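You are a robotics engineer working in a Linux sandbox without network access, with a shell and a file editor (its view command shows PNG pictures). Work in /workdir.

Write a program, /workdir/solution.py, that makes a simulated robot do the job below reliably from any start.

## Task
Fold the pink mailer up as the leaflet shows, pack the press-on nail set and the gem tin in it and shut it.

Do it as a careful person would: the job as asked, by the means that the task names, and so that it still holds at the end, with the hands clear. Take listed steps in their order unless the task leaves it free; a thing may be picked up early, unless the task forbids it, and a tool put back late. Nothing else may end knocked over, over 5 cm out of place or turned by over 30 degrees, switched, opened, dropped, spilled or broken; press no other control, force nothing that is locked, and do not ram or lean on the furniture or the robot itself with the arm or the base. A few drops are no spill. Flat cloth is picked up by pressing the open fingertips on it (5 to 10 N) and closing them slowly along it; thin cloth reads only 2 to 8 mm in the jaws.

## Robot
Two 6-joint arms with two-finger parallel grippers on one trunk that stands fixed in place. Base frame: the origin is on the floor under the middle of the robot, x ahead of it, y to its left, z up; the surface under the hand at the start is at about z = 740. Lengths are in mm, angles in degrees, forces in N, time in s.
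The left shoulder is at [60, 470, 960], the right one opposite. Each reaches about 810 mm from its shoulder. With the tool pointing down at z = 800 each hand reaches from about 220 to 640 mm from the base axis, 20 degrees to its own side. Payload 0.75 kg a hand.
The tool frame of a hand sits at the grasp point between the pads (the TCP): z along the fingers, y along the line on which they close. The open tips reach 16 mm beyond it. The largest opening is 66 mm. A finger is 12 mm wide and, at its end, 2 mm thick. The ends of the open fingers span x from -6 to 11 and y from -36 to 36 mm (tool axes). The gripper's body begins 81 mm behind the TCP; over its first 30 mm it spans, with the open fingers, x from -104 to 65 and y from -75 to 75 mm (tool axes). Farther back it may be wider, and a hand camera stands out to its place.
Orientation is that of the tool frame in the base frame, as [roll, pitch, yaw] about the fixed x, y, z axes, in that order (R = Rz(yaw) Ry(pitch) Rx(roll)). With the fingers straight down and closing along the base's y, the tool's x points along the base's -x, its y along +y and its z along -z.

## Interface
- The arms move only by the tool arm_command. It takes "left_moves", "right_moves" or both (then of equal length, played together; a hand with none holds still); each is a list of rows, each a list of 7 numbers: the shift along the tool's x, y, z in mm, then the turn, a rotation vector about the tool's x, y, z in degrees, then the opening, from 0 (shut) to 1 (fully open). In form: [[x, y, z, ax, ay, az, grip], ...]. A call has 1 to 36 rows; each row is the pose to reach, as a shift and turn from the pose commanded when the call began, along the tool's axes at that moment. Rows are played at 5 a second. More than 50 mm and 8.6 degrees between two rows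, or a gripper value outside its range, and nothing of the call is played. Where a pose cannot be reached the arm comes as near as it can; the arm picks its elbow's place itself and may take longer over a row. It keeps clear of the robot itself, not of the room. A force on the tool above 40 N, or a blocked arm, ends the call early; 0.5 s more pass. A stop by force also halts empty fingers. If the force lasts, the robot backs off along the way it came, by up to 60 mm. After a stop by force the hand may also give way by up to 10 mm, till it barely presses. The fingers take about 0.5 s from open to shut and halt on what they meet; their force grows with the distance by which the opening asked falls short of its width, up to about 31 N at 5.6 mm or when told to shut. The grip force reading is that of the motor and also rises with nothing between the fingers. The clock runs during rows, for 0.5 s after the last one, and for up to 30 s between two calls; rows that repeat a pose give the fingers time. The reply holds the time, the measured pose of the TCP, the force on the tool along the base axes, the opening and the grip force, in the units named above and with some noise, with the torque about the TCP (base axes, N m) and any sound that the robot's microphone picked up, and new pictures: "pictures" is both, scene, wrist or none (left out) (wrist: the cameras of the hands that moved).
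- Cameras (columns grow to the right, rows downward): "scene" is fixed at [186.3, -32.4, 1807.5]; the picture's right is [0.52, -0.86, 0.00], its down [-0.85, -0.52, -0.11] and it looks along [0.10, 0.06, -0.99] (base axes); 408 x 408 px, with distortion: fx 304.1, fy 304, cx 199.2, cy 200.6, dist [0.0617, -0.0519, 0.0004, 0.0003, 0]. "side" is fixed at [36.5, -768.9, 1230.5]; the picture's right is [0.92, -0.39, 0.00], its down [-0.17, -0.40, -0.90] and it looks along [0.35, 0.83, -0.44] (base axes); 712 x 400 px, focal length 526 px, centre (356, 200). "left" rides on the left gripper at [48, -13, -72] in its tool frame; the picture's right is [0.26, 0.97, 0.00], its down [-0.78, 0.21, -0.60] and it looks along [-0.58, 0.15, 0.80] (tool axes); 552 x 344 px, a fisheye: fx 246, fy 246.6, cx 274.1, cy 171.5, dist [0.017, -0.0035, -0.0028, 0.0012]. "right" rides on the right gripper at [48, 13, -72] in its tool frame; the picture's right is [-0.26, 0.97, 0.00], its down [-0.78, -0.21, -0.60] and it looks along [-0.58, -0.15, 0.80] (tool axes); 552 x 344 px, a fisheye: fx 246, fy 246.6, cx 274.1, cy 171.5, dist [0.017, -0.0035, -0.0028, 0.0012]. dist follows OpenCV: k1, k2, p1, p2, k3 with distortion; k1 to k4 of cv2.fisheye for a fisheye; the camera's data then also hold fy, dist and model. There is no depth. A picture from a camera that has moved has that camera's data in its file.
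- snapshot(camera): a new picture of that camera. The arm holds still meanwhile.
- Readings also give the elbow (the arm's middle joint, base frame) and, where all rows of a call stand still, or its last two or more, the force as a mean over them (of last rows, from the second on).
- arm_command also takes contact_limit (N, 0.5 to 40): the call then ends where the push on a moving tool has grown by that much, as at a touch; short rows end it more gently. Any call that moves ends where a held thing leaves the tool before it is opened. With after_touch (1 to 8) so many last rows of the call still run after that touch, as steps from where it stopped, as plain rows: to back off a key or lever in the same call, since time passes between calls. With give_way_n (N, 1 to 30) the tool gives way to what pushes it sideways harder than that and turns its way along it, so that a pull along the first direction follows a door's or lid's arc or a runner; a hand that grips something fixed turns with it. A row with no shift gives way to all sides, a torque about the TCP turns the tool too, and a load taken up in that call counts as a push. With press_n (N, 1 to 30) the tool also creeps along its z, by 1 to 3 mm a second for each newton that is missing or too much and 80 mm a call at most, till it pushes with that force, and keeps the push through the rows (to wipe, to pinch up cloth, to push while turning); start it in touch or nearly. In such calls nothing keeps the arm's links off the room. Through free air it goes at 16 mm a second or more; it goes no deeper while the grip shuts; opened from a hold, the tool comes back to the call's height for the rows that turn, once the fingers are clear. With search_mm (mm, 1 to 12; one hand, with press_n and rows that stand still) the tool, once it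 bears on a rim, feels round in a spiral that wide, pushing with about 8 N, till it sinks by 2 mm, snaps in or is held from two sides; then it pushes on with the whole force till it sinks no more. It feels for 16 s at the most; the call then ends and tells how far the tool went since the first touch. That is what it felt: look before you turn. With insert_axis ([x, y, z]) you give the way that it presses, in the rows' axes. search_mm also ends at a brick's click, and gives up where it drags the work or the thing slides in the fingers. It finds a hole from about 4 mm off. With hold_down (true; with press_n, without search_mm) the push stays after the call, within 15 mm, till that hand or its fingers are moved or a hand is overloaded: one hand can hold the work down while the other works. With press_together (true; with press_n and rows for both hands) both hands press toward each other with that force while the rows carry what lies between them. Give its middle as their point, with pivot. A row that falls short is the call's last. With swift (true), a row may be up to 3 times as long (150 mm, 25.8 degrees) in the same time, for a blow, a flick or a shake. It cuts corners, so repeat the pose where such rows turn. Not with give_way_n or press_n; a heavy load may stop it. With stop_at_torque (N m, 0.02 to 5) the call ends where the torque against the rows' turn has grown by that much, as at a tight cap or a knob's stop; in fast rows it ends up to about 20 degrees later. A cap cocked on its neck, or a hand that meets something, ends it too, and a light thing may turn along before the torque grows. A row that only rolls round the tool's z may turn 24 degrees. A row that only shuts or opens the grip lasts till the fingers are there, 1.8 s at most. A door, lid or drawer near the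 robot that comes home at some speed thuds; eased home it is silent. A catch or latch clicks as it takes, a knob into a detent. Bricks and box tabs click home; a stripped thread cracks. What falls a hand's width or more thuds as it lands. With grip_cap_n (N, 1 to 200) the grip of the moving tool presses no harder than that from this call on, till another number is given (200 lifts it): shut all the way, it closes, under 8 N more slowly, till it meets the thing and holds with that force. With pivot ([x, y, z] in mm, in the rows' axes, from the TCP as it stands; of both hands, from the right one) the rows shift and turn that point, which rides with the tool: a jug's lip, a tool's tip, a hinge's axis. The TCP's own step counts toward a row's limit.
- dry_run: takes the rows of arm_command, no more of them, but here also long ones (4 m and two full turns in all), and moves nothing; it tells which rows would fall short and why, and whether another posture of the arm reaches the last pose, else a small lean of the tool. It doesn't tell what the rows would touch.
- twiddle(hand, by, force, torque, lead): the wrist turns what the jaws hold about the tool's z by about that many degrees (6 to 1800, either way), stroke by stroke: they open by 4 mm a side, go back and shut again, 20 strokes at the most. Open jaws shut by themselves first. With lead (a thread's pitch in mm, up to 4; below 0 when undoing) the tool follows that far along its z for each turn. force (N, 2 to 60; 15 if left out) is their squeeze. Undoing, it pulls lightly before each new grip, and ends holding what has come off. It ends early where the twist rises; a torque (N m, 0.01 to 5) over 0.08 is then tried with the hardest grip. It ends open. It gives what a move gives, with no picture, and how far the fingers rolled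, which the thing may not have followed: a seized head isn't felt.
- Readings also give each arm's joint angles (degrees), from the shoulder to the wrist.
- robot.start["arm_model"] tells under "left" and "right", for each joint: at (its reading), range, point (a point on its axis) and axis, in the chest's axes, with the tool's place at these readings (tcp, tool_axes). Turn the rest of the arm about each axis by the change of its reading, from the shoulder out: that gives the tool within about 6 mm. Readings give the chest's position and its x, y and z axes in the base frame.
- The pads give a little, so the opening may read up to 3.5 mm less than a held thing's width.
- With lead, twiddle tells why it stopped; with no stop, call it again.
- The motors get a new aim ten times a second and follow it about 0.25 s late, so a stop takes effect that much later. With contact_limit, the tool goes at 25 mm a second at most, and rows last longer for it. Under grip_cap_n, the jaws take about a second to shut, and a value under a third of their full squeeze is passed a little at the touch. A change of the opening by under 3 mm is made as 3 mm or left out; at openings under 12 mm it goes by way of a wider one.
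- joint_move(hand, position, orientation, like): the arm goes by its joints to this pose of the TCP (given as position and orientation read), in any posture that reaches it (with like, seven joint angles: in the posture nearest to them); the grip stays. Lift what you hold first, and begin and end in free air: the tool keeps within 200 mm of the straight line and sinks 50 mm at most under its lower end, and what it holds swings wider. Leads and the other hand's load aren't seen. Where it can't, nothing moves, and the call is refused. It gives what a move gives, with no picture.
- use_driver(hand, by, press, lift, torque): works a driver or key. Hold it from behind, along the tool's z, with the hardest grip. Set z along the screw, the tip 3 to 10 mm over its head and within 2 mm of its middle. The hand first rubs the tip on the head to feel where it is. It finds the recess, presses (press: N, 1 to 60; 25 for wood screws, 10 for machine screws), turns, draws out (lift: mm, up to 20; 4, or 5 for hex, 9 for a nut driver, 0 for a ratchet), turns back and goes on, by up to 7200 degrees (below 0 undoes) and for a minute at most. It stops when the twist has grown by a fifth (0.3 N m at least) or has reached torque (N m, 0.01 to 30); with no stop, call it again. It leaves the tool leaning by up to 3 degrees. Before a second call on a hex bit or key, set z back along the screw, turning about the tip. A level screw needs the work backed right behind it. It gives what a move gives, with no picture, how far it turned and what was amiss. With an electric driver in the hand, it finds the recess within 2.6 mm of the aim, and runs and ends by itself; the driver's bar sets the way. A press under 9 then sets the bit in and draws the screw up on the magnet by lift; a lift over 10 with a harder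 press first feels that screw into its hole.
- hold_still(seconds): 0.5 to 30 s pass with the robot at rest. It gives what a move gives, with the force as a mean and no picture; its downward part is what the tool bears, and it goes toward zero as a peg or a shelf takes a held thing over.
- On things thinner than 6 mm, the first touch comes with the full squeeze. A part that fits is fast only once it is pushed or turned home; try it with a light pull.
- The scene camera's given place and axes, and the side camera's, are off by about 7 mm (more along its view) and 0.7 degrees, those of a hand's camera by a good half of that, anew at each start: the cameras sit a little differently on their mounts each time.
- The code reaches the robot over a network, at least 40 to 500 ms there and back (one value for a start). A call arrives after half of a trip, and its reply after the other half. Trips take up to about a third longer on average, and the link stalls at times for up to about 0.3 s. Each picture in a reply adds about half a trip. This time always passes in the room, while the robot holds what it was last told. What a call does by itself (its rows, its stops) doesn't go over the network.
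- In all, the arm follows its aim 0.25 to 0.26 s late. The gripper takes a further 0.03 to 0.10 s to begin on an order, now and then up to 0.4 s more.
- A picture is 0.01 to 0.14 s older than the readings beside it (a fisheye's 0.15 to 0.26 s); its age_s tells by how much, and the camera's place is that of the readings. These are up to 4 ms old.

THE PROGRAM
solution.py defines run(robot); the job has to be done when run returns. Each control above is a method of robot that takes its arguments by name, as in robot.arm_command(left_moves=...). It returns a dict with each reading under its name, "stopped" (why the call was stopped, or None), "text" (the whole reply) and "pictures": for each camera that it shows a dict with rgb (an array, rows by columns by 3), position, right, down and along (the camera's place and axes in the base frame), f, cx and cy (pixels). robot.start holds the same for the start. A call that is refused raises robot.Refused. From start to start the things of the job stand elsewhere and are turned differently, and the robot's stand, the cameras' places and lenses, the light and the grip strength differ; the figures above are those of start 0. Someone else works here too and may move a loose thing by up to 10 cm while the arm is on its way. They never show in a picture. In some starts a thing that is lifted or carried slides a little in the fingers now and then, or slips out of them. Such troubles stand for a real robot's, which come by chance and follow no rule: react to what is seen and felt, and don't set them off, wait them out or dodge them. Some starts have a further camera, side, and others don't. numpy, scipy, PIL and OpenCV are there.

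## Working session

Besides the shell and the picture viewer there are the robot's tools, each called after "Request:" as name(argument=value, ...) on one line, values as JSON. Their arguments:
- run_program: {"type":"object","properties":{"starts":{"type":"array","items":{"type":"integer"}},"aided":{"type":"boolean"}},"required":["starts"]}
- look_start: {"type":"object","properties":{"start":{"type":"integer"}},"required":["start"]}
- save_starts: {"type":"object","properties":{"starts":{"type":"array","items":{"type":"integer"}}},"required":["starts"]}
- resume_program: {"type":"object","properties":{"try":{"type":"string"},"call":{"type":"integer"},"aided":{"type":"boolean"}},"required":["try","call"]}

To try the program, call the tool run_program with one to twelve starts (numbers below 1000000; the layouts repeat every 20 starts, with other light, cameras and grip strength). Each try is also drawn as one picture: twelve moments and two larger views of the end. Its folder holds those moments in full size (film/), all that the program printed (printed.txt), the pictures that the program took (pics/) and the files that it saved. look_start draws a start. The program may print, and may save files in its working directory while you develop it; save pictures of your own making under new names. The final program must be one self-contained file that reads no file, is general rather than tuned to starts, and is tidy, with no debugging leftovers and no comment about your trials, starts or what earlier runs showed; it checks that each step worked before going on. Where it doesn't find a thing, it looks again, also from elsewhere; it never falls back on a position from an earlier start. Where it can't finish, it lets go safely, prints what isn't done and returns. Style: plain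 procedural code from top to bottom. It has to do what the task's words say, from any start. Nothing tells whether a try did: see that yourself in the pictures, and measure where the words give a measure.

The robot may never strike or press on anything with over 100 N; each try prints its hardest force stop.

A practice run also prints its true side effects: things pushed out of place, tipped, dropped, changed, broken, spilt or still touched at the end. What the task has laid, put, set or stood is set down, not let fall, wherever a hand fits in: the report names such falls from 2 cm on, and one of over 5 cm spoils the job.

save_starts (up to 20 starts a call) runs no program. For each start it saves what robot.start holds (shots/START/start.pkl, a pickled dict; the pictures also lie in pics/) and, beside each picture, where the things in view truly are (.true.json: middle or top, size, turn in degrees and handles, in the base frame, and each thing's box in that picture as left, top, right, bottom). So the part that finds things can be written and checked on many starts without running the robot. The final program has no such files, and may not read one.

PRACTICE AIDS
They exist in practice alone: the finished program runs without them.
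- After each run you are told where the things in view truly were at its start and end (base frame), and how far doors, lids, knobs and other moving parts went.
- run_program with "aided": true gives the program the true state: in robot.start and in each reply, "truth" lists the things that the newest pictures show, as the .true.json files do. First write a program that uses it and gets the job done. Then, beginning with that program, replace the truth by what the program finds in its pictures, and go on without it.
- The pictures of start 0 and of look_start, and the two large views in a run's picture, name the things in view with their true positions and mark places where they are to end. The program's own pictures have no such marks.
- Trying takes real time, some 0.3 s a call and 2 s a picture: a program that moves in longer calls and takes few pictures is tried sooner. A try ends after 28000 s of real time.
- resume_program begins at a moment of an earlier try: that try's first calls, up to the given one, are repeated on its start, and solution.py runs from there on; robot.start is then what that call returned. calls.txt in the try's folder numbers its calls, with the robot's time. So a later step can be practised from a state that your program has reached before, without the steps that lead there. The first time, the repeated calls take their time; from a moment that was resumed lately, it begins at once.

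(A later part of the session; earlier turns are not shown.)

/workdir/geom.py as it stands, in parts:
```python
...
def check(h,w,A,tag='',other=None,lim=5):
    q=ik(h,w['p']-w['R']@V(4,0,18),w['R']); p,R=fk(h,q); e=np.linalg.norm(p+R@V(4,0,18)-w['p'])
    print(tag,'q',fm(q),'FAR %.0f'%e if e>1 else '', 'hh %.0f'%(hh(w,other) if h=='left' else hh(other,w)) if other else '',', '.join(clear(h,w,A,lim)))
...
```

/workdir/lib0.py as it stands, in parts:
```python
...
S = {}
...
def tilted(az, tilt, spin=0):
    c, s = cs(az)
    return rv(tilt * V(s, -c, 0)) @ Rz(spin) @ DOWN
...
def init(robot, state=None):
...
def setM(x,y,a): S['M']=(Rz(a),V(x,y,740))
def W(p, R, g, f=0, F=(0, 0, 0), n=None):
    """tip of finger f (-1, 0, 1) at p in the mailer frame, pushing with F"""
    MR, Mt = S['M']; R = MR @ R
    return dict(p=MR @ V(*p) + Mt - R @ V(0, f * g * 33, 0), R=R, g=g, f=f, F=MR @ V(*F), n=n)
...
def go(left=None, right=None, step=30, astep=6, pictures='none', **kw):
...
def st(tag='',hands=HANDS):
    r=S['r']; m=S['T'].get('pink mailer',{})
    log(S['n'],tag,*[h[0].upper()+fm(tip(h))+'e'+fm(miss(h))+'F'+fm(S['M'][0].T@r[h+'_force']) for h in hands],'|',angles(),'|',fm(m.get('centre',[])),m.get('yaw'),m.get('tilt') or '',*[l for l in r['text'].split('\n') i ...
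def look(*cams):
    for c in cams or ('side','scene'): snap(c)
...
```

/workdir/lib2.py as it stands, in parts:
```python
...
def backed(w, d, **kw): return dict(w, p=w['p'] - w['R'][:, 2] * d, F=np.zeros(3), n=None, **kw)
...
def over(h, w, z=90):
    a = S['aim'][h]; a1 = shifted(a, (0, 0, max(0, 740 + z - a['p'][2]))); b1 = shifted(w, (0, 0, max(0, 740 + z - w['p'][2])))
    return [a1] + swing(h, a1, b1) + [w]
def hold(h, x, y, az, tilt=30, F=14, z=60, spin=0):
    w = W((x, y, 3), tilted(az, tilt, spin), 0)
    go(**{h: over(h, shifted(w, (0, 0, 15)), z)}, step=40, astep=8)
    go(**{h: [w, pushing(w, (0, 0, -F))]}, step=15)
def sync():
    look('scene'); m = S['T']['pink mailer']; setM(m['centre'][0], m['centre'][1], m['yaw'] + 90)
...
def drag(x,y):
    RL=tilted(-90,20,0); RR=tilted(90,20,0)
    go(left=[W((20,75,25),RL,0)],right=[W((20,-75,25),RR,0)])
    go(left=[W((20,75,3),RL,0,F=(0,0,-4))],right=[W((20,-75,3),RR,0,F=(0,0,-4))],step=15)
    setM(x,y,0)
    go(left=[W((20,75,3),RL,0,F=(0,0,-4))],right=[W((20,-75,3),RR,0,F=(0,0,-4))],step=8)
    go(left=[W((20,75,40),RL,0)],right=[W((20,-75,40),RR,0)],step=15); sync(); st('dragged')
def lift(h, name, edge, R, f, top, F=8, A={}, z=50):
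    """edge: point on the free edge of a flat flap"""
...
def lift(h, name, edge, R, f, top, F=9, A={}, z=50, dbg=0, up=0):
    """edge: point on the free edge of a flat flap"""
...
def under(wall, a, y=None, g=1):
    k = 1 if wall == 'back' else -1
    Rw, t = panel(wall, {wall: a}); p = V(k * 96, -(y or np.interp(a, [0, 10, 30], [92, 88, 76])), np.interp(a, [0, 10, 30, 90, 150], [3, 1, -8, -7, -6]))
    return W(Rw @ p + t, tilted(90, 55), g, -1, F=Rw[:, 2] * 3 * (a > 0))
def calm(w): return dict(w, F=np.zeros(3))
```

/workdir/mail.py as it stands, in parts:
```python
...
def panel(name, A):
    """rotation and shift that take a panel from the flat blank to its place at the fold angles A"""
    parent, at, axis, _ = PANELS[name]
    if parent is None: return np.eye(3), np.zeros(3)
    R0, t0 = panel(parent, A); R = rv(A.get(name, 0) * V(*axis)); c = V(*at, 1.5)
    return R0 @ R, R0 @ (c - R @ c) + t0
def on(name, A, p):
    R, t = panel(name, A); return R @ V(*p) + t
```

```bash
cd /workdir; cat >> lib2.py <<'EOF'
def fork(wall, a, g=0.1, F=3.7, u=40, w=10, t=47):
    ear = (wall[0] + 'ear', -1); k = 1 if wall == 'back' else -1
    z = tilted(90, t)[:, 2]; Rw = panel(wall, {wall: a})[0]; d = Rw.T @ -z
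    A = {wall: a, ear: np.degrees(np.arctan2(d[2], -d[1]))}; n = panel(ear, A)[0][:, 2]
    return W(on(ear, A, (k * (51.5 + u), -85 - w, 1.5)), np.c_[np.cross(n, z), n, z], g, F=Rw[:, 2] * F * (a > 0))
def pry(wall, top):
    k = 1 if wall == 'back' else -1; R = fork(wall, 0)['R']
    go(right=[W((k * 91, -150, 18), R, 0.7, -1), W((k * 91, -142, 4), R, 0.7, -1), W((k * 91, -102, 4), R, 0.7, -1), dict(fork(wall, 0), n=4)], step=10); look('right', 'side'); st('fork', ['right'])
    last = 0
    for a in (25, top):
        go(right=[fork(wall, b) for b in np.linspace(last, a, 6)[1:]]); look('side', 'scene'); st('a%d %.1f %.1f' % (a, S['r']['right_opening'], S['r']['right_finger_force']), ['right']); last = a
    go(right=[calm(fork(wall, top, 0.4)), calm(fork(wall, top * 0.45, 0.5))]); look('side', 'scene'); st('open', ['right'])
EOF
cat > p1.py <<'EOF'
from geom import *
exec(open('lib2.py').read())
setM(370,0,0)
hw=W((20,35,3),tilted(-60,20,180),0)
for wall in ('front','back'):
  for a in (0,30,50,70):
    A={'front':85,wall:a,(wall[0]+'ear',-1):np.degrees(np.arctan2(np.cos(np.radians(47))*np.cos(np.radians(a)),np.sin(np.radians(47))))}
    check('right',fork(wall,a),A,'a%d'%a,hw); check('left',hw,A,'   ')
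for a in (20,60,90,120,155):
    A={'front':a,('fear',-1):np.interp(a,[0,90],[35,22])}
    check('right',under('front',a),A,'a%d'%a,hw); check('left',hw,A,'   ')
check('right',W((-80,-133,1),tilted(90,15),1,-1),{},'lift',hw)
for a in (20,45,70,90,120,150):
    A={'front':85,'back':a,('bear',-1):22,('fear',-1):22}
    check('right',W(on('tuck',A,(225,-60,-12)),tilted(np.interp(a,[20,150],[85,105]),np.interp(a,[20,45],[56,66]),90),0),A,'a%d'%a)
EOF
python p1.py | sed -E 's/(tip|fin).1.(outerL|topL|floor|.earR) [0-9],* *//g'
```

```text
a0 q (44 33 128 116 36 -66)  hh 97 
    q (52 42 89 6 29 -132)   
a30 q (43 30 127 110 35 -37)  hh 104 
    q (52 42 89 6 29 -132)   
a50 q (42 29 126 106 35 -16)  hh 100 
    q (52 42 89 6 29 -132)   
a70 q (41 29 125 103 35 10)  hh 95 
    q (52 42 89 6 29 -132)   
a0 q (28 47 91 73 42 -29)  hh 109 
    q (52 42 89 6 29 -132)   
a30 q (29 43 94 72 42 -51)  hh 105 
    q (52 42 89 6 29 -132)   
a50 q (30 41 97 73 42 -69)  hh 105 
    q (52 42 89 6 29 -132)   
a70 q (30 39 100 75 41 -93)  hh 98 fin-1/wingR 0
    q (52 42 89 6 29 -132)   
a20 q (46 32 127 121 42 -68)  hh 65 tip-1/front 0, 
    q (52 42 89 6 29 -132)   
a60 q (45 28 125 114 39 -60)  hh 50 tip-1/front 0, fin-1/front 2, 
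    q (52 42 89 6 29 -132)   
a90 q (43 28 121 107 39 -54)  hh 33 tip-1/front 0, fin-1/front 2, 
    q (52 42 89 6 29 -132)   
a120 q (40 30 117 102 40 -50)  hh 23 tip-1/front 0, fin-1/front 2, 
    q (52 42 89 6 29 -132)   fin+1/front 0, fin-1/front 0
a155 q (38 35 113 101 41 -50)  hh 30 tip-1/front 1, 
    q (52 42 89 6 29 -132)   fin+1/front 0, fin-1/front 0
lift q (53 30 111 19 29 37)  hh 41 
a20 q (24 63 53 66 52 -104)   tip+1/tuck 0, fin+1/tuck 0, tip-1/tuck 0, fin-1/tuck 0
a45 q (23 52 68 79 58 -113)   tip+1/tuck 0, fin+1/tuck 0, tip-1/tuck 3, fin-1/tuck 0
a70 q (26 40 82 80 59 -112)   tip+1/tuck 1, fin+1/tuck 0
a90 q (28 32 95 82 58 -113)   fin+1/tuck 4
a120 q (34 25 111 89 57 -120)   
a150 q (39 29 121 98 57 -132)   
```

```bash
cd /workdir; cat > e14.py <<'EOF'
def main(robot):
    init(robot); setM(347,48,8.2)
    drag(376,-5); drag(374,0)
    go(right=[W((-50,-160,60),tilted(90,15),1)])
    hold('left',24,35,-90,20,F=24,spin=180,z=110); sync(); st('hold')
    lift('right',('fear',-1),(-80,-133),tilted(90,15),-1,55,F=7)
    sync(); pry('front',62); sync()
    go(right=[calm(under('front',14,100)),calm(under('front',14,76))],step=10); look('right','side'); st('under',['right'])
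    last=14
    for a in (60,90,130,160):
        go(right=[under('front',b,76) for b in np.linspace(last,a,4)[1:]],step=8); look('right','side'); st('to %d'%a,['right']); last=a
    go(right=[calm(under('front',b)) for b in range(150,60,-15)],step=12); look('right','side','scene'); st('back',['right'])
    go(right=[calm(under('front',70,150))],step=20)
    go(right=over('right',W((78,-170,70),tilted(90,15),1),90),step=40,astep=8)
    sync()
    lift('right',('bear',-1),(80,-133),tilted(90,15),-1,55,F=7)
    sync(); pry('back',72)
    go(right=[backed(S['aim']['right'],70)],step=15); look('right','side','scene'); st('out',['right'])
    hold('left',-10,142,-90,40,z=110,F=16); sync(); st('hold')
    def tk(a,y=-60,F=0.8): return W(on('tuck',{'back':a},(225,y,-12)),tilted(np.interp(a,[20,150],[85,105]),np.interp(a,[20,45],[56,66]),90),0,F=panel('back',{'back':a})[0][:,2]*F)
    go(right=over('right',tk(20,-150,0),120),step=40,astep=8)
    go(right=[tk(20,-60,0)],step=15); look('right','side'); st('under',['right'])
    last=20
    for a in (45,70,100,130,150):
        go(right=[tk(b) for b in np.linspace(last,a,4)[1:]],step=15); look('scene','side'); st('to %d'%a,['right']); last=a
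    go(right=[tk(b,F=0) for b in range(140,65,-10)]+[tk(70,-150,0)],step=20); look('right','side','scene'); st('back',['right'])
EOF
./mk e14.py
```

```text
(no output)
```

Request:
run_program(starts=[18], aided=true)

```text
start 18: the program ran to its end; ended at 166 s after 113 calls; force stops 0; side effects: order box left side is still touched; picture: runs/014_start18/film.png
truly, at the start (base frame, mm): pink mailer middle [347.0, 48.0, 741.0], turned -82.0 degrees; press-on nail set middle [299.0, -318.0, 748.0], turned -120.0 degrees; pink mailer inside top [351.0, 49.0, 743.0], turned -82.0 degrees; gem tin middle [313.0, 308.0, 748.0], turned -62.0 degrees; pink mailer right inner wall middle [373.0, -133.0, 741.0], turned to -0.0 degrees (shut 90.0, open 0.0); pink mailer right wall top middle [369.0, -101.0, 741.0], turned to -0.0 degrees (shut 90.0, open 0.0); pink mailer right outer wall middle [364.0, -69.0, 741.0], turned to -0.0 degrees (shut 90.0, open 0.0); pink mailer right front ear middle [284.0, -70.0, 741.0], turned to -0.0 degrees (shut 90.0, open 0.0); pink mailer right back ear middle [441.0, -47.0, 741.0], turned to 0.0 degrees (shut 90.0, open 0.0); pink mailer left wall top middle [325.0, 197.0, 741.0], turned to -0.0 degrees (shut 90.0, open 0.0); pink mailer left inner wall middle [321.0, 229.0, 741.0], turned to -0.0 degrees (shut 90.0, open 0.0); pink mailer left outer wall middle [330.0, 165.0, 741.0], turned to -0.0 degrees (shut 90.0, open 0.0); pink mailer left back ear middle [410.0, 166.0, 741.0], turned to 0.0 degrees (shut 90.0, open 0.0); pink mailer right lid wing middle [520.0, -26.0, 741.0], turned to 0.0 degrees (shut 90.0, open 0.0); pink mailer left front ear middle [253.0, 143.0, 741.0], turned to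 -0.0 degrees (shut 90.0, open 0.0); pink mailer left lid wing middle [492.0, 169.0, 741.0], turned to 0.0 degrees (shut 90.0, open 0.0)
truly, at the end (base frame, mm): pink mailer middle [383.0, 10.0, 741.0], turned -78.0 degrees; press-on nail set middle [299.0, -318.0, 748.0], turned -120.0 degrees; pink mailer inside top [387.0, 11.0, 743.0], turned -78.0 degrees; gem tin middle [313.0, 308.0, 748.0], turned -62.0 degrees; pink mailer left wall top middle [351.0, 158.0, 741.0], turned to 0.4 degrees (shut 90.0, open 0.0); pink mailer left outer wall middle [358.0, 126.0, 741.0], turned to -0.0 degrees (shut 90.0, open 0.0); pink mailer left inner wall middle [345.0, 189.0, 742.0], turned to -0.0 degrees (shut 90.0, open 0.0); pink mailer left front ear middle [294.0, 101.0, 764.0], turned to 0.0 degrees (shut 90.0, open 0.0); pink mailer left back ear middle [437.0, 132.0, 750.0], turned to 0.0 degrees (shut 90.0, open 0.0); pink mailer right lid wing middle [557.0, -53.0, 773.0], turned to 0.0 degrees (shut 90.0, open 0.0); pink mailer left lid wing middle [515.0, 140.0, 773.0], turned to 0.0 degrees (shut 90.0, open 0.0); pink mailer right back ear middle [479.0, -76.0, 760.0], turned to 27.8 degrees (shut 90.0, open 0.0); pink mailer front wall middle [316.0, -4.0, 765.0], turned to 53.1 degrees (shut 90.0, open 0.0); pink mailer back wall middle [462.0, 27.0, 750.0], turned to 17.1 degrees (shut 90.0, open 0.0); pink mailer right wall top middle [416.0, -137.0, 742.0], turned to 0.3 degrees (shut 90.0, open 0.0); pink mailer right inner wall middle [422.0, -168.0, 742.0], turned to 0.0 degrees (shut 90.0, open 0.0)
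truly, parts that move: pink mailer right inner wall turns from 90 (shut) to 0 (open) degrees: -0 at the start, -0 to -0 on the way, 0 at the end; pink mailer right wall top turns from 90 (shut) to 0 (open) degrees: -0 at the start, -0 to 0.3 on the way, 0.3 at the end; pink mailer right outer wall turns from 90 (shut) to 0 (open) degrees: -0 at the start, -0 to -0 on the way, 0 at the end; pink mailer right front ear turns from 90 (shut) to 0 (open) degrees: -0 at the start, -0 to 52.8 on the way, 27.7 at the end; pink mailer right back ear turns from 90 (shut) to 0 (open) degrees: 0 at the start, 0 to 48.7 on the way, 27.8 at the end; pink mailer left wall top turns from 90 (shut) to 0 (open) degrees: -0 at the start, -0 to 0.4 on the way, 0.4 at the end; pink mailer left inner wall turns from 90 (shut) to 0 (open) degrees: -0 at the start, -0 to -0 on the way, -0 at the end; pink mailer left outer wall turns from 90 (shut) to 0 (open) degrees: -0 at the start, -0 to -0 on the way, -0 at the end
```

```bash
cd /workdir; cat runs/014*/log.txt | cut -c1-170
```

```text
5 dragged L(28 63 35)e(-2 2 -5)F(1 1 -6) R(19 -92 36)e(-3 -3 -4)F(4 4 -6) |  | (369 8 741) -87.0 
10 dragged L(21 73 37)e(-1 1 -3)F(1 -0 -6) R(17 -79 37)e(-2 -2 -3)F(5 6 -5) |  | (373 2 741) -89.0 
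15 hold L(24 38 4)e(-0 2 1)F(2 -1 26) R(-50 -160 60)e(0 -1 -0)F(4 3 -4) |  | (373 1 741) -89.0 
21 ('fear', -1) lifted R(-79 -114 40)e(1 -1 -1)F(1 -6 -2) | rfe=53 | (373 1 741) -89.0 
24 ('fear', -1) left R(-79 -130 47)e(1 -0 1)F(5 8 -5) | rfe=25 | (373 1 741) -89.0 
28 fork R(-91 -92 9)e(1 1 1)F(1 2 4) | rfe=36 | (373 1 741) -89.0 
31 a25 7.5 1.6 R(-86 -95 23)e(-1 -2 -1)F(-2 -1 -11) | fw=10 rfe=49 | (372 2 741) -89.0 
34 a62 9.6 11.1 R(-69 -100 32)e(-2 -6 -7)F(-6 -5 -12) | fw=34 rfe=41 | (372 3 742) -90.0 
37 open R(-83 -93 26)e(1 -1 1)F(1 1 3) | fw=14 rfe=28 | (372 3 741) -91.0 
41 under R(-93 -81 8)e(3 -4 -2)F(-5 -8 3) | fw=17 rfe=33 | (372 3 741) -91.0 
44 to 60 R(-85 -82 26)e(-3 -5 -10)F(-5 -3 -14) | fw=47 rfe=44 | (373 3 742) -90.0 
47 to 90 R(-62 -83 37)e(-2 -6 -9)F(-7 -5 -8) | fw=81 rfe=39 | (374 2 742) -89.0 
50 to 130 R(-34 -82 38)e(-5 -6 -3)F(-19 -21 15) | fw=94 rfe=39 | (385 5 741) -84.0 
53 to 160 R(-19 -80 24)e(-7 -4 -0)F(-20 -20 17) | fw=94 rfe=37 | (394 8 741) -78.0 
57 back R(-71 -76 43)e(1 -0 1)F(6 4 -6) | fw=53 rfe=28 | (394 8 741) -78.0 
66 ('bear', -1) lifted R(79 -121 33)e(-0 -8 -8)F(-14 -13 4) | fw=53 rfe=28 rbe=46 | (393 8 741) -78.0 
69 ('bear', -1) left R(79 -131 40)e(-0 -1 -6)F(18 10 -4) | fw=53 rfe=28 rbe=23 | (393 7 741) -78.0 
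WARN 70 right [ 28.4  68.4  42.4  47.3  76.2 -15.2]
73 fork R(91 -93 4)e(-1 -1 -4)F(15 4 -8) | fw=53 rfe=28 rbe=33 | (393 7 741) -78.0 
76 a25 6.7 1.6 R(85 -96 18)e(0 -3 -6)F(17 3 -11) | fw=53 bw=8 rfe=28 rbe=49 | (393 7 741) -78.0 
79 a72 10.1 13.9 R(62 -105 31)e(1 -11 -9)F(16 -0 -8) | fw=53 bw=46 rfe=28 rbe=35 | (393 7 741) -78.0 
82 open R(80 -91 27)e(-2 1 -1)F(-13 -3 5) | fw=53 bw=17 rfe=28 rbe=29 | (393 7 741) -78.0 
86 out R(80 -145 72)e(-2 -1 -4)F(14 4 -5) | fw=53 bw=17 rfe=28 rbe=28 | (393 7 741) -78.0 
90 hold L(-0 136 4)e(1 -1 1)F(-3 4 20) R(88 -151 74)e(-3 -2 -2)F(8 2 -5) | fw=53 bw=17 rfe=28 rbe=28 | (383 10 741) -78.0 
WARN 90 right [ 20.6  68.1  26.6  52.   80.4 -76.4]
WARN 90 right [ 20.3  71.2  20.8  52.3  81.9 -80.2]
WARN 90 right [ 20.   72.7  18.3  52.7  82.5 -85.3]
WARN 90 right [ 19.7  76.4  11.2  52.8  84.5 -88.5]
WARN 90 right [ 19.7  79.7  11.2  53.3  82.6 -91.3]
WARN 90 right [ 19.6  82.9  11.2  53.9  80.8 -94. ]
STOPPED 91 None ['right hand out of reach, approached as far as the arm can: row 14 (row 14: joint 2 at its end (1 is at the shoulder); short by 6.0 mm and 6.0 degrees)']
WARN 91 right [ 21.   77.5  11.2  52.5  83.  -83.3]
WARN 91 right [ 22.   78.3  11.2  52.5  81.7 -84.2]
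WARN 91 right [ 22.9  79.1  11.2  52.6  80.4 -85. ]
WARN 91 right [ 23.9  79.9  11.2  52.7  79.1 -85.9]
WARN 91 right [ 24.8  80.7  11.2  52.8  77.9 -86.8]
WARN 91 right [ 25.7  81.4  11.2  52.9  76.7 -87.6]
WARN 91 right [ 26.6  82.2  11.2  53.   75.5 -88.5]
WARN 91 right [ 27.5  82.9  11.2  53.2  74.3 -89.3]
STOPPED 92 None ['right hand out of reach, approached as far as the arm can: row 1 (row 1: joint 2 at its end (1 is at the shoulder); short by 9.0 mm and 1.0 degrees)']
94 under R(189 -152 114)e(0 0 0)F(3 -1 2) | fw=53 bw=17 rfe=28 rbe=28 | (383 10 741) -78.0 
WARN 94 right [ 21.1  77.5  11.2  52.9  82.4 -83.6]
WARN 94 right [ 22.1  78.3  11.2  53.4  81.3 -84.5]
WARN 94 right [ 23.1  79.   11.2  54.   80.2 -85.4]
WARN 94 right [ 24.1  79.7  11.2  54.6  79.1 -86.3]
WARN 94 right [ 25.1  80.4  11.2  55.2  78.  -87.2]
WARN 94 right [ 26.1  81.1  11.2  55.9  77.  -88.2]
WARN 94 right [ 27.   81.8  11.2  56.5  76.1 -89.2]
WARN 94 right [ 26.8  81.3  11.2  58.2  76.9 -89. ]
WARN 94 right [ 26.6  80.8  11.2  59.9  77.7 -88.8]
WARN 94 right [ 26.5  80.4  11.2  61.6  78.4 -88.7]
WARN 94 right [ 26.4  80.   11.2  63.3  79.1 -88.4]
STOPPED 95 None ['right hand out of reach, approached as far as the arm can: row 1 (row 1: joint 2 at its end (1 is at the shoulder); short by 10.0 mm and 1.0 degrees)']
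97 to 45 R(188 -142 113)e(0 0 0)F(-1 -0 3) | fw=53 bw=17 rfe=28 rbe=28 | (383 10 741) -78.0 
WARN 97 right [ 21.8  71.2  23.1  55.   79.2 -88.3]
WARN 97 right [ 22.8  72.3  21.5  56.7  79.4 -88.2]
WARN 97 right [ 23.7  73.8  18.8  58.3  79.9 -87.6]
WARN 97 right [ 24.7  77.8  11.2  59.3  81.5 -84.8]
WARN 97 right [ 25.7  78.1  11.2  61.2  81.1 -85.4]
WARN 97 right [ 26.7  78.4  11.2  63.   80.7 -86. ]
WARN 97 right [ 26.8  71.2  24.2  64.3  78.7 -91. ]
STOPPED 98 None ['right hand out of reach, approached as far as the arm can: row 3 (row 3: joint 2 at its end (1 is at the shoulder); short by 7.0 mm and 1.0 degrees)']
100 to 70 R(173 -105 114)e(0 0 0)F(-18 -4 3) | fw=53 bw=17 rfe=28 rbe=28 | (383 10 741) -78.0 
103 to 100 R(31 -58 169)e(-4 2 -5)F(14 4 -5) | fw=53 bw=17 rfe=28 rbe=28 | (383 10 741) -78.0 
106 to 130 R(-52 -58 141)e(-3 2 -2)F(8 3 -4) | fw=53 bw=17 rfe=28 rbe=28 | (383 10 741) -78.0 
109 to 150 R(-95 -58 98)e(-3 2 -2)F(2 -0 4) | fw=53 bw=17 rfe=28 rbe=28 | (383 10 741) -78.0 
113 back R(120 -150 154)e(-3 -0 -6)F(16 2 -5) | fw=53 bw=17 rfe=28 rbe=28 | (383 10 741) -78.0 
```

```bash
cd /workdir; ls; wc -l *.py; cat lib0.py
```

```text
cal0.py
e1.py
e10.py
e11.py
e12.py
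e13.py
e14.py
e2.py
e3.py
e4.py
e5.py
e6.py
e7.py
fit0.py
fit3.pkl
g.py
geom.py
jt.py
kin.py
lib0.py
lib1.py
lib2.py
mail.py
mk
outl.npz
outl.py
p1.py
pics
runs
shots
solution.py
start0
stiff.py
tail.py
tools.py
v
vw.py
   30 cal0.py
   17 e1.py
   28 e10.py
   27 e11.py
   27 e12.py
   30 e13.py
   26 e14.py
   17 e2.py
   11 e3.py
   14 e4.py
   23 e5.py
   18 e6.py
   14 e7.py
   50 fit0.py
   30 g.py
   63 geom.py
    7 jt.py
   30 kin.py
  129 lib0.py
   38 lib1.py
   89 lib2.py
   25 mail.py
   38 outl.py
   15 p1.py
  274 solution.py
   24 stiff.py
    5 tail.py
   63 tools.py
   15 vw.py
 1177 total
import numpy as np, cv2, pickle, time, os
from scipy.spatial.transform import Rotation as Rot
np.set_printoptions(precision=1, suppress=True, linewidth=200)
S = {}
HANDS = ('left', 'right')
SG = {'right': 1, 'left': -1}
KP = np.array([85, 265, 227, 78, 60, 15.])
FRIC = np.array([0.3, 0.6, 0.45, 0.25, 0.25, 0.3])
SAG = np.array([0, -0.25, 0.15, 0, 0, 0])
def log(*a):
    with open('log.txt', 'a') as f: print(*a, file=f)
def rpy(o): return Rot.from_euler('xyz', o, degrees=True).as_matrix()
def rv(v): return Rot.from_rotvec(np.asarray(v, float), degrees=True).as_matrix()
def torv(R): return Rot.from_matrix(R).as_rotvec(degrees=True)
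def V(*a): return np.array(a, float)
def unit(v): return np.asarray(v, float) / np.linalg.norm(v)
def cs(a): return np.cos(np.radians(a)), np.sin(np.radians(a))
def Ry(a): c, s = cs(a); return np.array([[c, 0, s], [0, 1, 0], [-s, 0, c]])
def Rz(a): c, s = cs(a); return np.array([[c, -s, 0], [s, c, 0], [0, 0, 1]])
def Rx(a): c, s = cs(a); return np.array([[1, 0, 0], [0, c, -s], [0, s, c]])
DOWN = Ry(180)
def tilted(az, tilt, spin=0):
    c, s = cs(az)
    return rv(tilt * V(s, -c, 0)) @ Rz(spin) @ DOWN
def chain(h, q):
    s = SG[h]; sh = V(60, -470 * s, 960.2)
    A = Rz(s * q[0]); B = A @ Ry(q[1]); el = sh + B @ [59.55, 0, 300]; C = B @ Ry(q[2]); w = el + C @ [0, 0, 300]; D = C @ Rz(s * q[3]); R = D @ Ry(q[4]) @ Rz(s * q[5])
    return w + R @ [0, 0, 199.75], R, np.array([sh, sh, el, w, w, w]), np.array([[0, 0, s], A[:, 1], A[:, 1], s * C[:, 2], D[:, 1], s * R[:, 2]])
def fk(h, q): return chain(h, q)[:2]
def ik(h, p, R):
    s = SG[h]; w = p - R @ [0, 0, 199.75] - [60, -470 * s, 960.2]
    a = np.degrees(np.arctan2(w[1], w[0])); L1 = np.hypot(59.55, 300); off = np.arctan2(59.55, 300)
    e = np.arccos(np.clip((w @ w - L1 * L1 - 300 ** 2) / (600 * L1), -1, 1)); q3 = np.degrees(e + off)
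    q1 = np.degrees(np.arctan2(np.hypot(w[0], w[1]), w[2]) - np.arctan2(300 * np.sin(e), L1 + 300 * np.cos(e)) - off)
    M = (Rz(a) @ Ry(q1 + q3)).T @ R
    return np.r_[s * a, q1, q3, np.degrees([s * np.arctan2(M[1, 2], M[0, 2]), np.arccos(np.clip(M[2, 2], -1, 1)), s * np.arctan2(M[2, 1], -M[2, 0])])]
CAL={'right':(V(-0.03,0,0,1.78,-3.27,1.72),V(.34,.74,-.78),V(-5.8,-5.5,4.8)),'left':(V(-0.2,-0.3,-0.31,1.33,0.57,-0.34),V(-.43,.22,.02),V(-.3,.5,1))}
C0=V(350,0,740)
def true_of(h,q):
    dq,br,bt=CAL[h]; p,R=fk(h,q+dq); B=rv(br); return B@(p-C0)+C0+bt,B@R
def joints_for(h,p,R):
    dq,br,bt=CAL[h]; B=rv(br); return ik(h,B.T@(p-C0-bt)+C0,B.T@R)-dq
def pose(h, r=None):
    r = r or S['r']
    return np.array(r[h + '_position'], float), rpy(r[h + '_orientation'])
def init(robot, state=None):
    S['robot'] = robot; S['r'] = robot.start; S['n'] = 0; S['T'] = {}
    S['cmd'] = {h: pose(h) for h in HANDS}
    S['aim'] = {}
    for h in HANDS:
        p, R = true_of(h, ik(h, *pose(h))); S['aim'][h] = dict(p=p + R @ V(4, 0, 18), R=R, g=min(1, robot.start[h + '_opening'] / 66), f=0, F=np.zeros(3))
    S['lag'] = {h: np.zeros(6) for h in HANDS}; S['q'] = {h: ik(h, *pose(h)) for h in HANDS}
    if state:
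        import glob
        d = pickle.load(open(glob.glob('/workdir/runs/%03d_*/log.pkl' % state[0])[0], 'rb'))
        S.update([e[1] for e in d if e[1]['n'] == state[1]][-1])
    S['log'] = []; note(robot.start); keep('start', robot.start)
def keep(tag, r):
    import copy
    S['log'].append((tag, copy.deepcopy({k: v for k, v in S.items() if k not in ('log', 'robot', 'r')}), {**{k: v for k, v in S['r'].items() if k != 'pictures'}, **r}))
def note(r):
    for t in r.get('truth', []) or []: S['T'][t['name']] = t
def call(name, **kw):
    r = getattr(S['robot'], name)(**kw); S['n'] += 1
    if 'left_position' in r: S['r'] = r
    note(r); keep(name, r)
    return r
def setM(x,y,a): S['M']=(Rz(a),V(x,y,740))
def W(p, R, g, f=0, F=(0, 0, 0), n=None):
    """tip of finger f (-1, 0, 1) at p in the mailer frame, pushing with F"""
    MR, Mt = S['M']; R = MR @ R
    return dict(p=MR @ V(*p) + Mt - R @ V(0, f * g * 33, 0), R=R, g=g, f=f, F=MR @ V(*F), n=n)
def steps(h, wps, step, astep):
    a = S['aim'][h]; out = []
    for b in wps:
        v = torv(a['R'].T @ b['R'])
        k = b['n'] or max(1, int(np.ceil(max(np.linalg.norm(b['p'] - a['p']) / step, np.linalg.norm(v) / astep, np.linalg.norm(b['F'] - a['F']) / 3))))
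        for u in np.arange(1, k + 1) / k:
            out.append(dict(b, R=a['R'] @ rv(v * u), **{key: a[key] + (b[key] - a[key]) * u for key in ('p', 'F', 'g')}))
        a = b
    return out
def command(h, a):
    q = joints_for(h, a['p'] - a['R'] @ V(4, 0, 18), a['R'])
    if q[4] < 12 or q[2] < 30 or abs(q[5]) > 170 or abs(q[3]) > 170 or q[1] > 68: log('WARN', S['n'], h, q)
    S['lag'][h] = np.clip(S['lag'][h] + (q - S['q'][h]) / 0.4, -1, 1); S['q'][h] = q; S['aim'][h] = a
    p, R, pts, ax = chain(h, q); at = p + R @ V(4, a['f'] * a['g'] * 33, 18)
    tau = np.sum(ax * np.cross((at - pts) / 1000, a['F']), 1)
    return fk(h, q + S['lag'][h] * FRIC + SAG + np.degrees(tau / KP))
def go(left=None, right=None, step=30, astep=6, pictures='none', **kw):
    seq = {h: steps(h, w, step, astep) for h, w in (('left', left), ('right', right)) if w}
    n = max(len(s) for s in seq.values()); last = {h: S['cmd'][h] for h in seq}; path = []
    for i in range(n):
        new = {h: (*command(h, s[min(i, len(s) - 1)]), s[min(i, len(s) - 1)]['g']) for h, s in seq.items()}
        turn = {h: torv(last[h][1].T @ new[h][1]) for h in seq}
        k = int(max(max(np.linalg.norm(new[h][0] - last[h][0]) / 49, np.linalg.norm(turn[h]) / 8.4) for h in seq)) + 1
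        for u in np.arange(1, k + 1) / k:
            path.append({h: (last[h][0] + (new[h][0] - last[h][0]) * u, last[h][1] @ rv(turn[h] * u), new[h][2]) for h in seq})
        last = new
    for i in range(0, len(path), 36):
        args = {}
        for h in seq:
            p0, R0 = S['cmd'][h]; part = [row[h] for row in path[i:i + 36]]
            args[h + '_moves'] = [[float(x) for x in np.r_[R0.T @ (p - p0), torv(R0.T @ R), np.clip(g, 0, 1)]] for p, R, g in part]; S['cmd'][h] = part[-1][:2]
        r = call('arm_command', pictures=pictures if i + 36 >= len(path) else 'none', **args, **kw)
        short = [l for l in r['text'].split('\n') if 'out of reach' in l]
        if r['stopped'] or short:
            log('STOPPED', S['n'], r['stopped'], short)
            for h in seq:
                S['cmd'][h] = pose(h); S['q'][h] = ik(h, *pose(h)); p, R = true_of(h, S['q'][h]); S['aim'][h] = dict(S['aim'][h], p=p + R @ V(4, 0, 18), R=R, F=np.zeros(3))
            break
    return r
def snap(c): return call('snapshot', camera=c)
def dump(): pickle.dump(S['log'], open('log.pkl', 'wb'))
def tip(h,f=None):
    f = S['aim'][h]['f'] if f is None else f
    MR,Mt=S['M']; p,R=true_of(h,ik(h,*pose(h))); return MR.T@(p+R@V(4,f*S['r'][h+'_opening']/2,18)-Mt)
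def miss(h):
    p,R=true_of(h,ik(h,*pose(h))); return S['M'][0].T@(p+R@V(4,0,18)-S['aim'][h]['p'])
def angles():
    ks=['front wall','back wall','lid','tuck flap']+[a+' '+b for a in ('left','right') for b in ('outer wall','wall top','inner wall','front ear','back ear','lid wing')]
    return ' '.join('%s=%.0f'%(''.join(w[0] for w in k.split()),S['T']['pink mailer '+k]['now']) for k in ks if 'pink mailer '+k in S['T'] and abs(S['T']['pink mailer '+k]['now'])>1.5)
def fm(v): return '('+' '.join('%.0f'%x for x in v)+')'
def st(tag='',hands=HANDS):
    r=S['r']; m=S['T'].get('pink mailer',{})
    log(S['n'],tag,*[h[0].upper()+fm(tip(h))+'e'+fm(miss(h))+'F'+fm(S['M'][0].T@r[h+'_force']) for h in hands],'|',angles(),'|',fm(m.get('centre',[])),m.get('yaw'),m.get('tilt') or '',*[l for l in r['text'].split('\n') if 'sound' in l or 'hear' in l])
def look(*cams):
    for c in cams or ('side','scene'): snap(c)
def sync():
    look('scene'); m=S['T']['pink mailer']; setM(m['centre'][0],m['centre'][1],m['yaw']+90)
```

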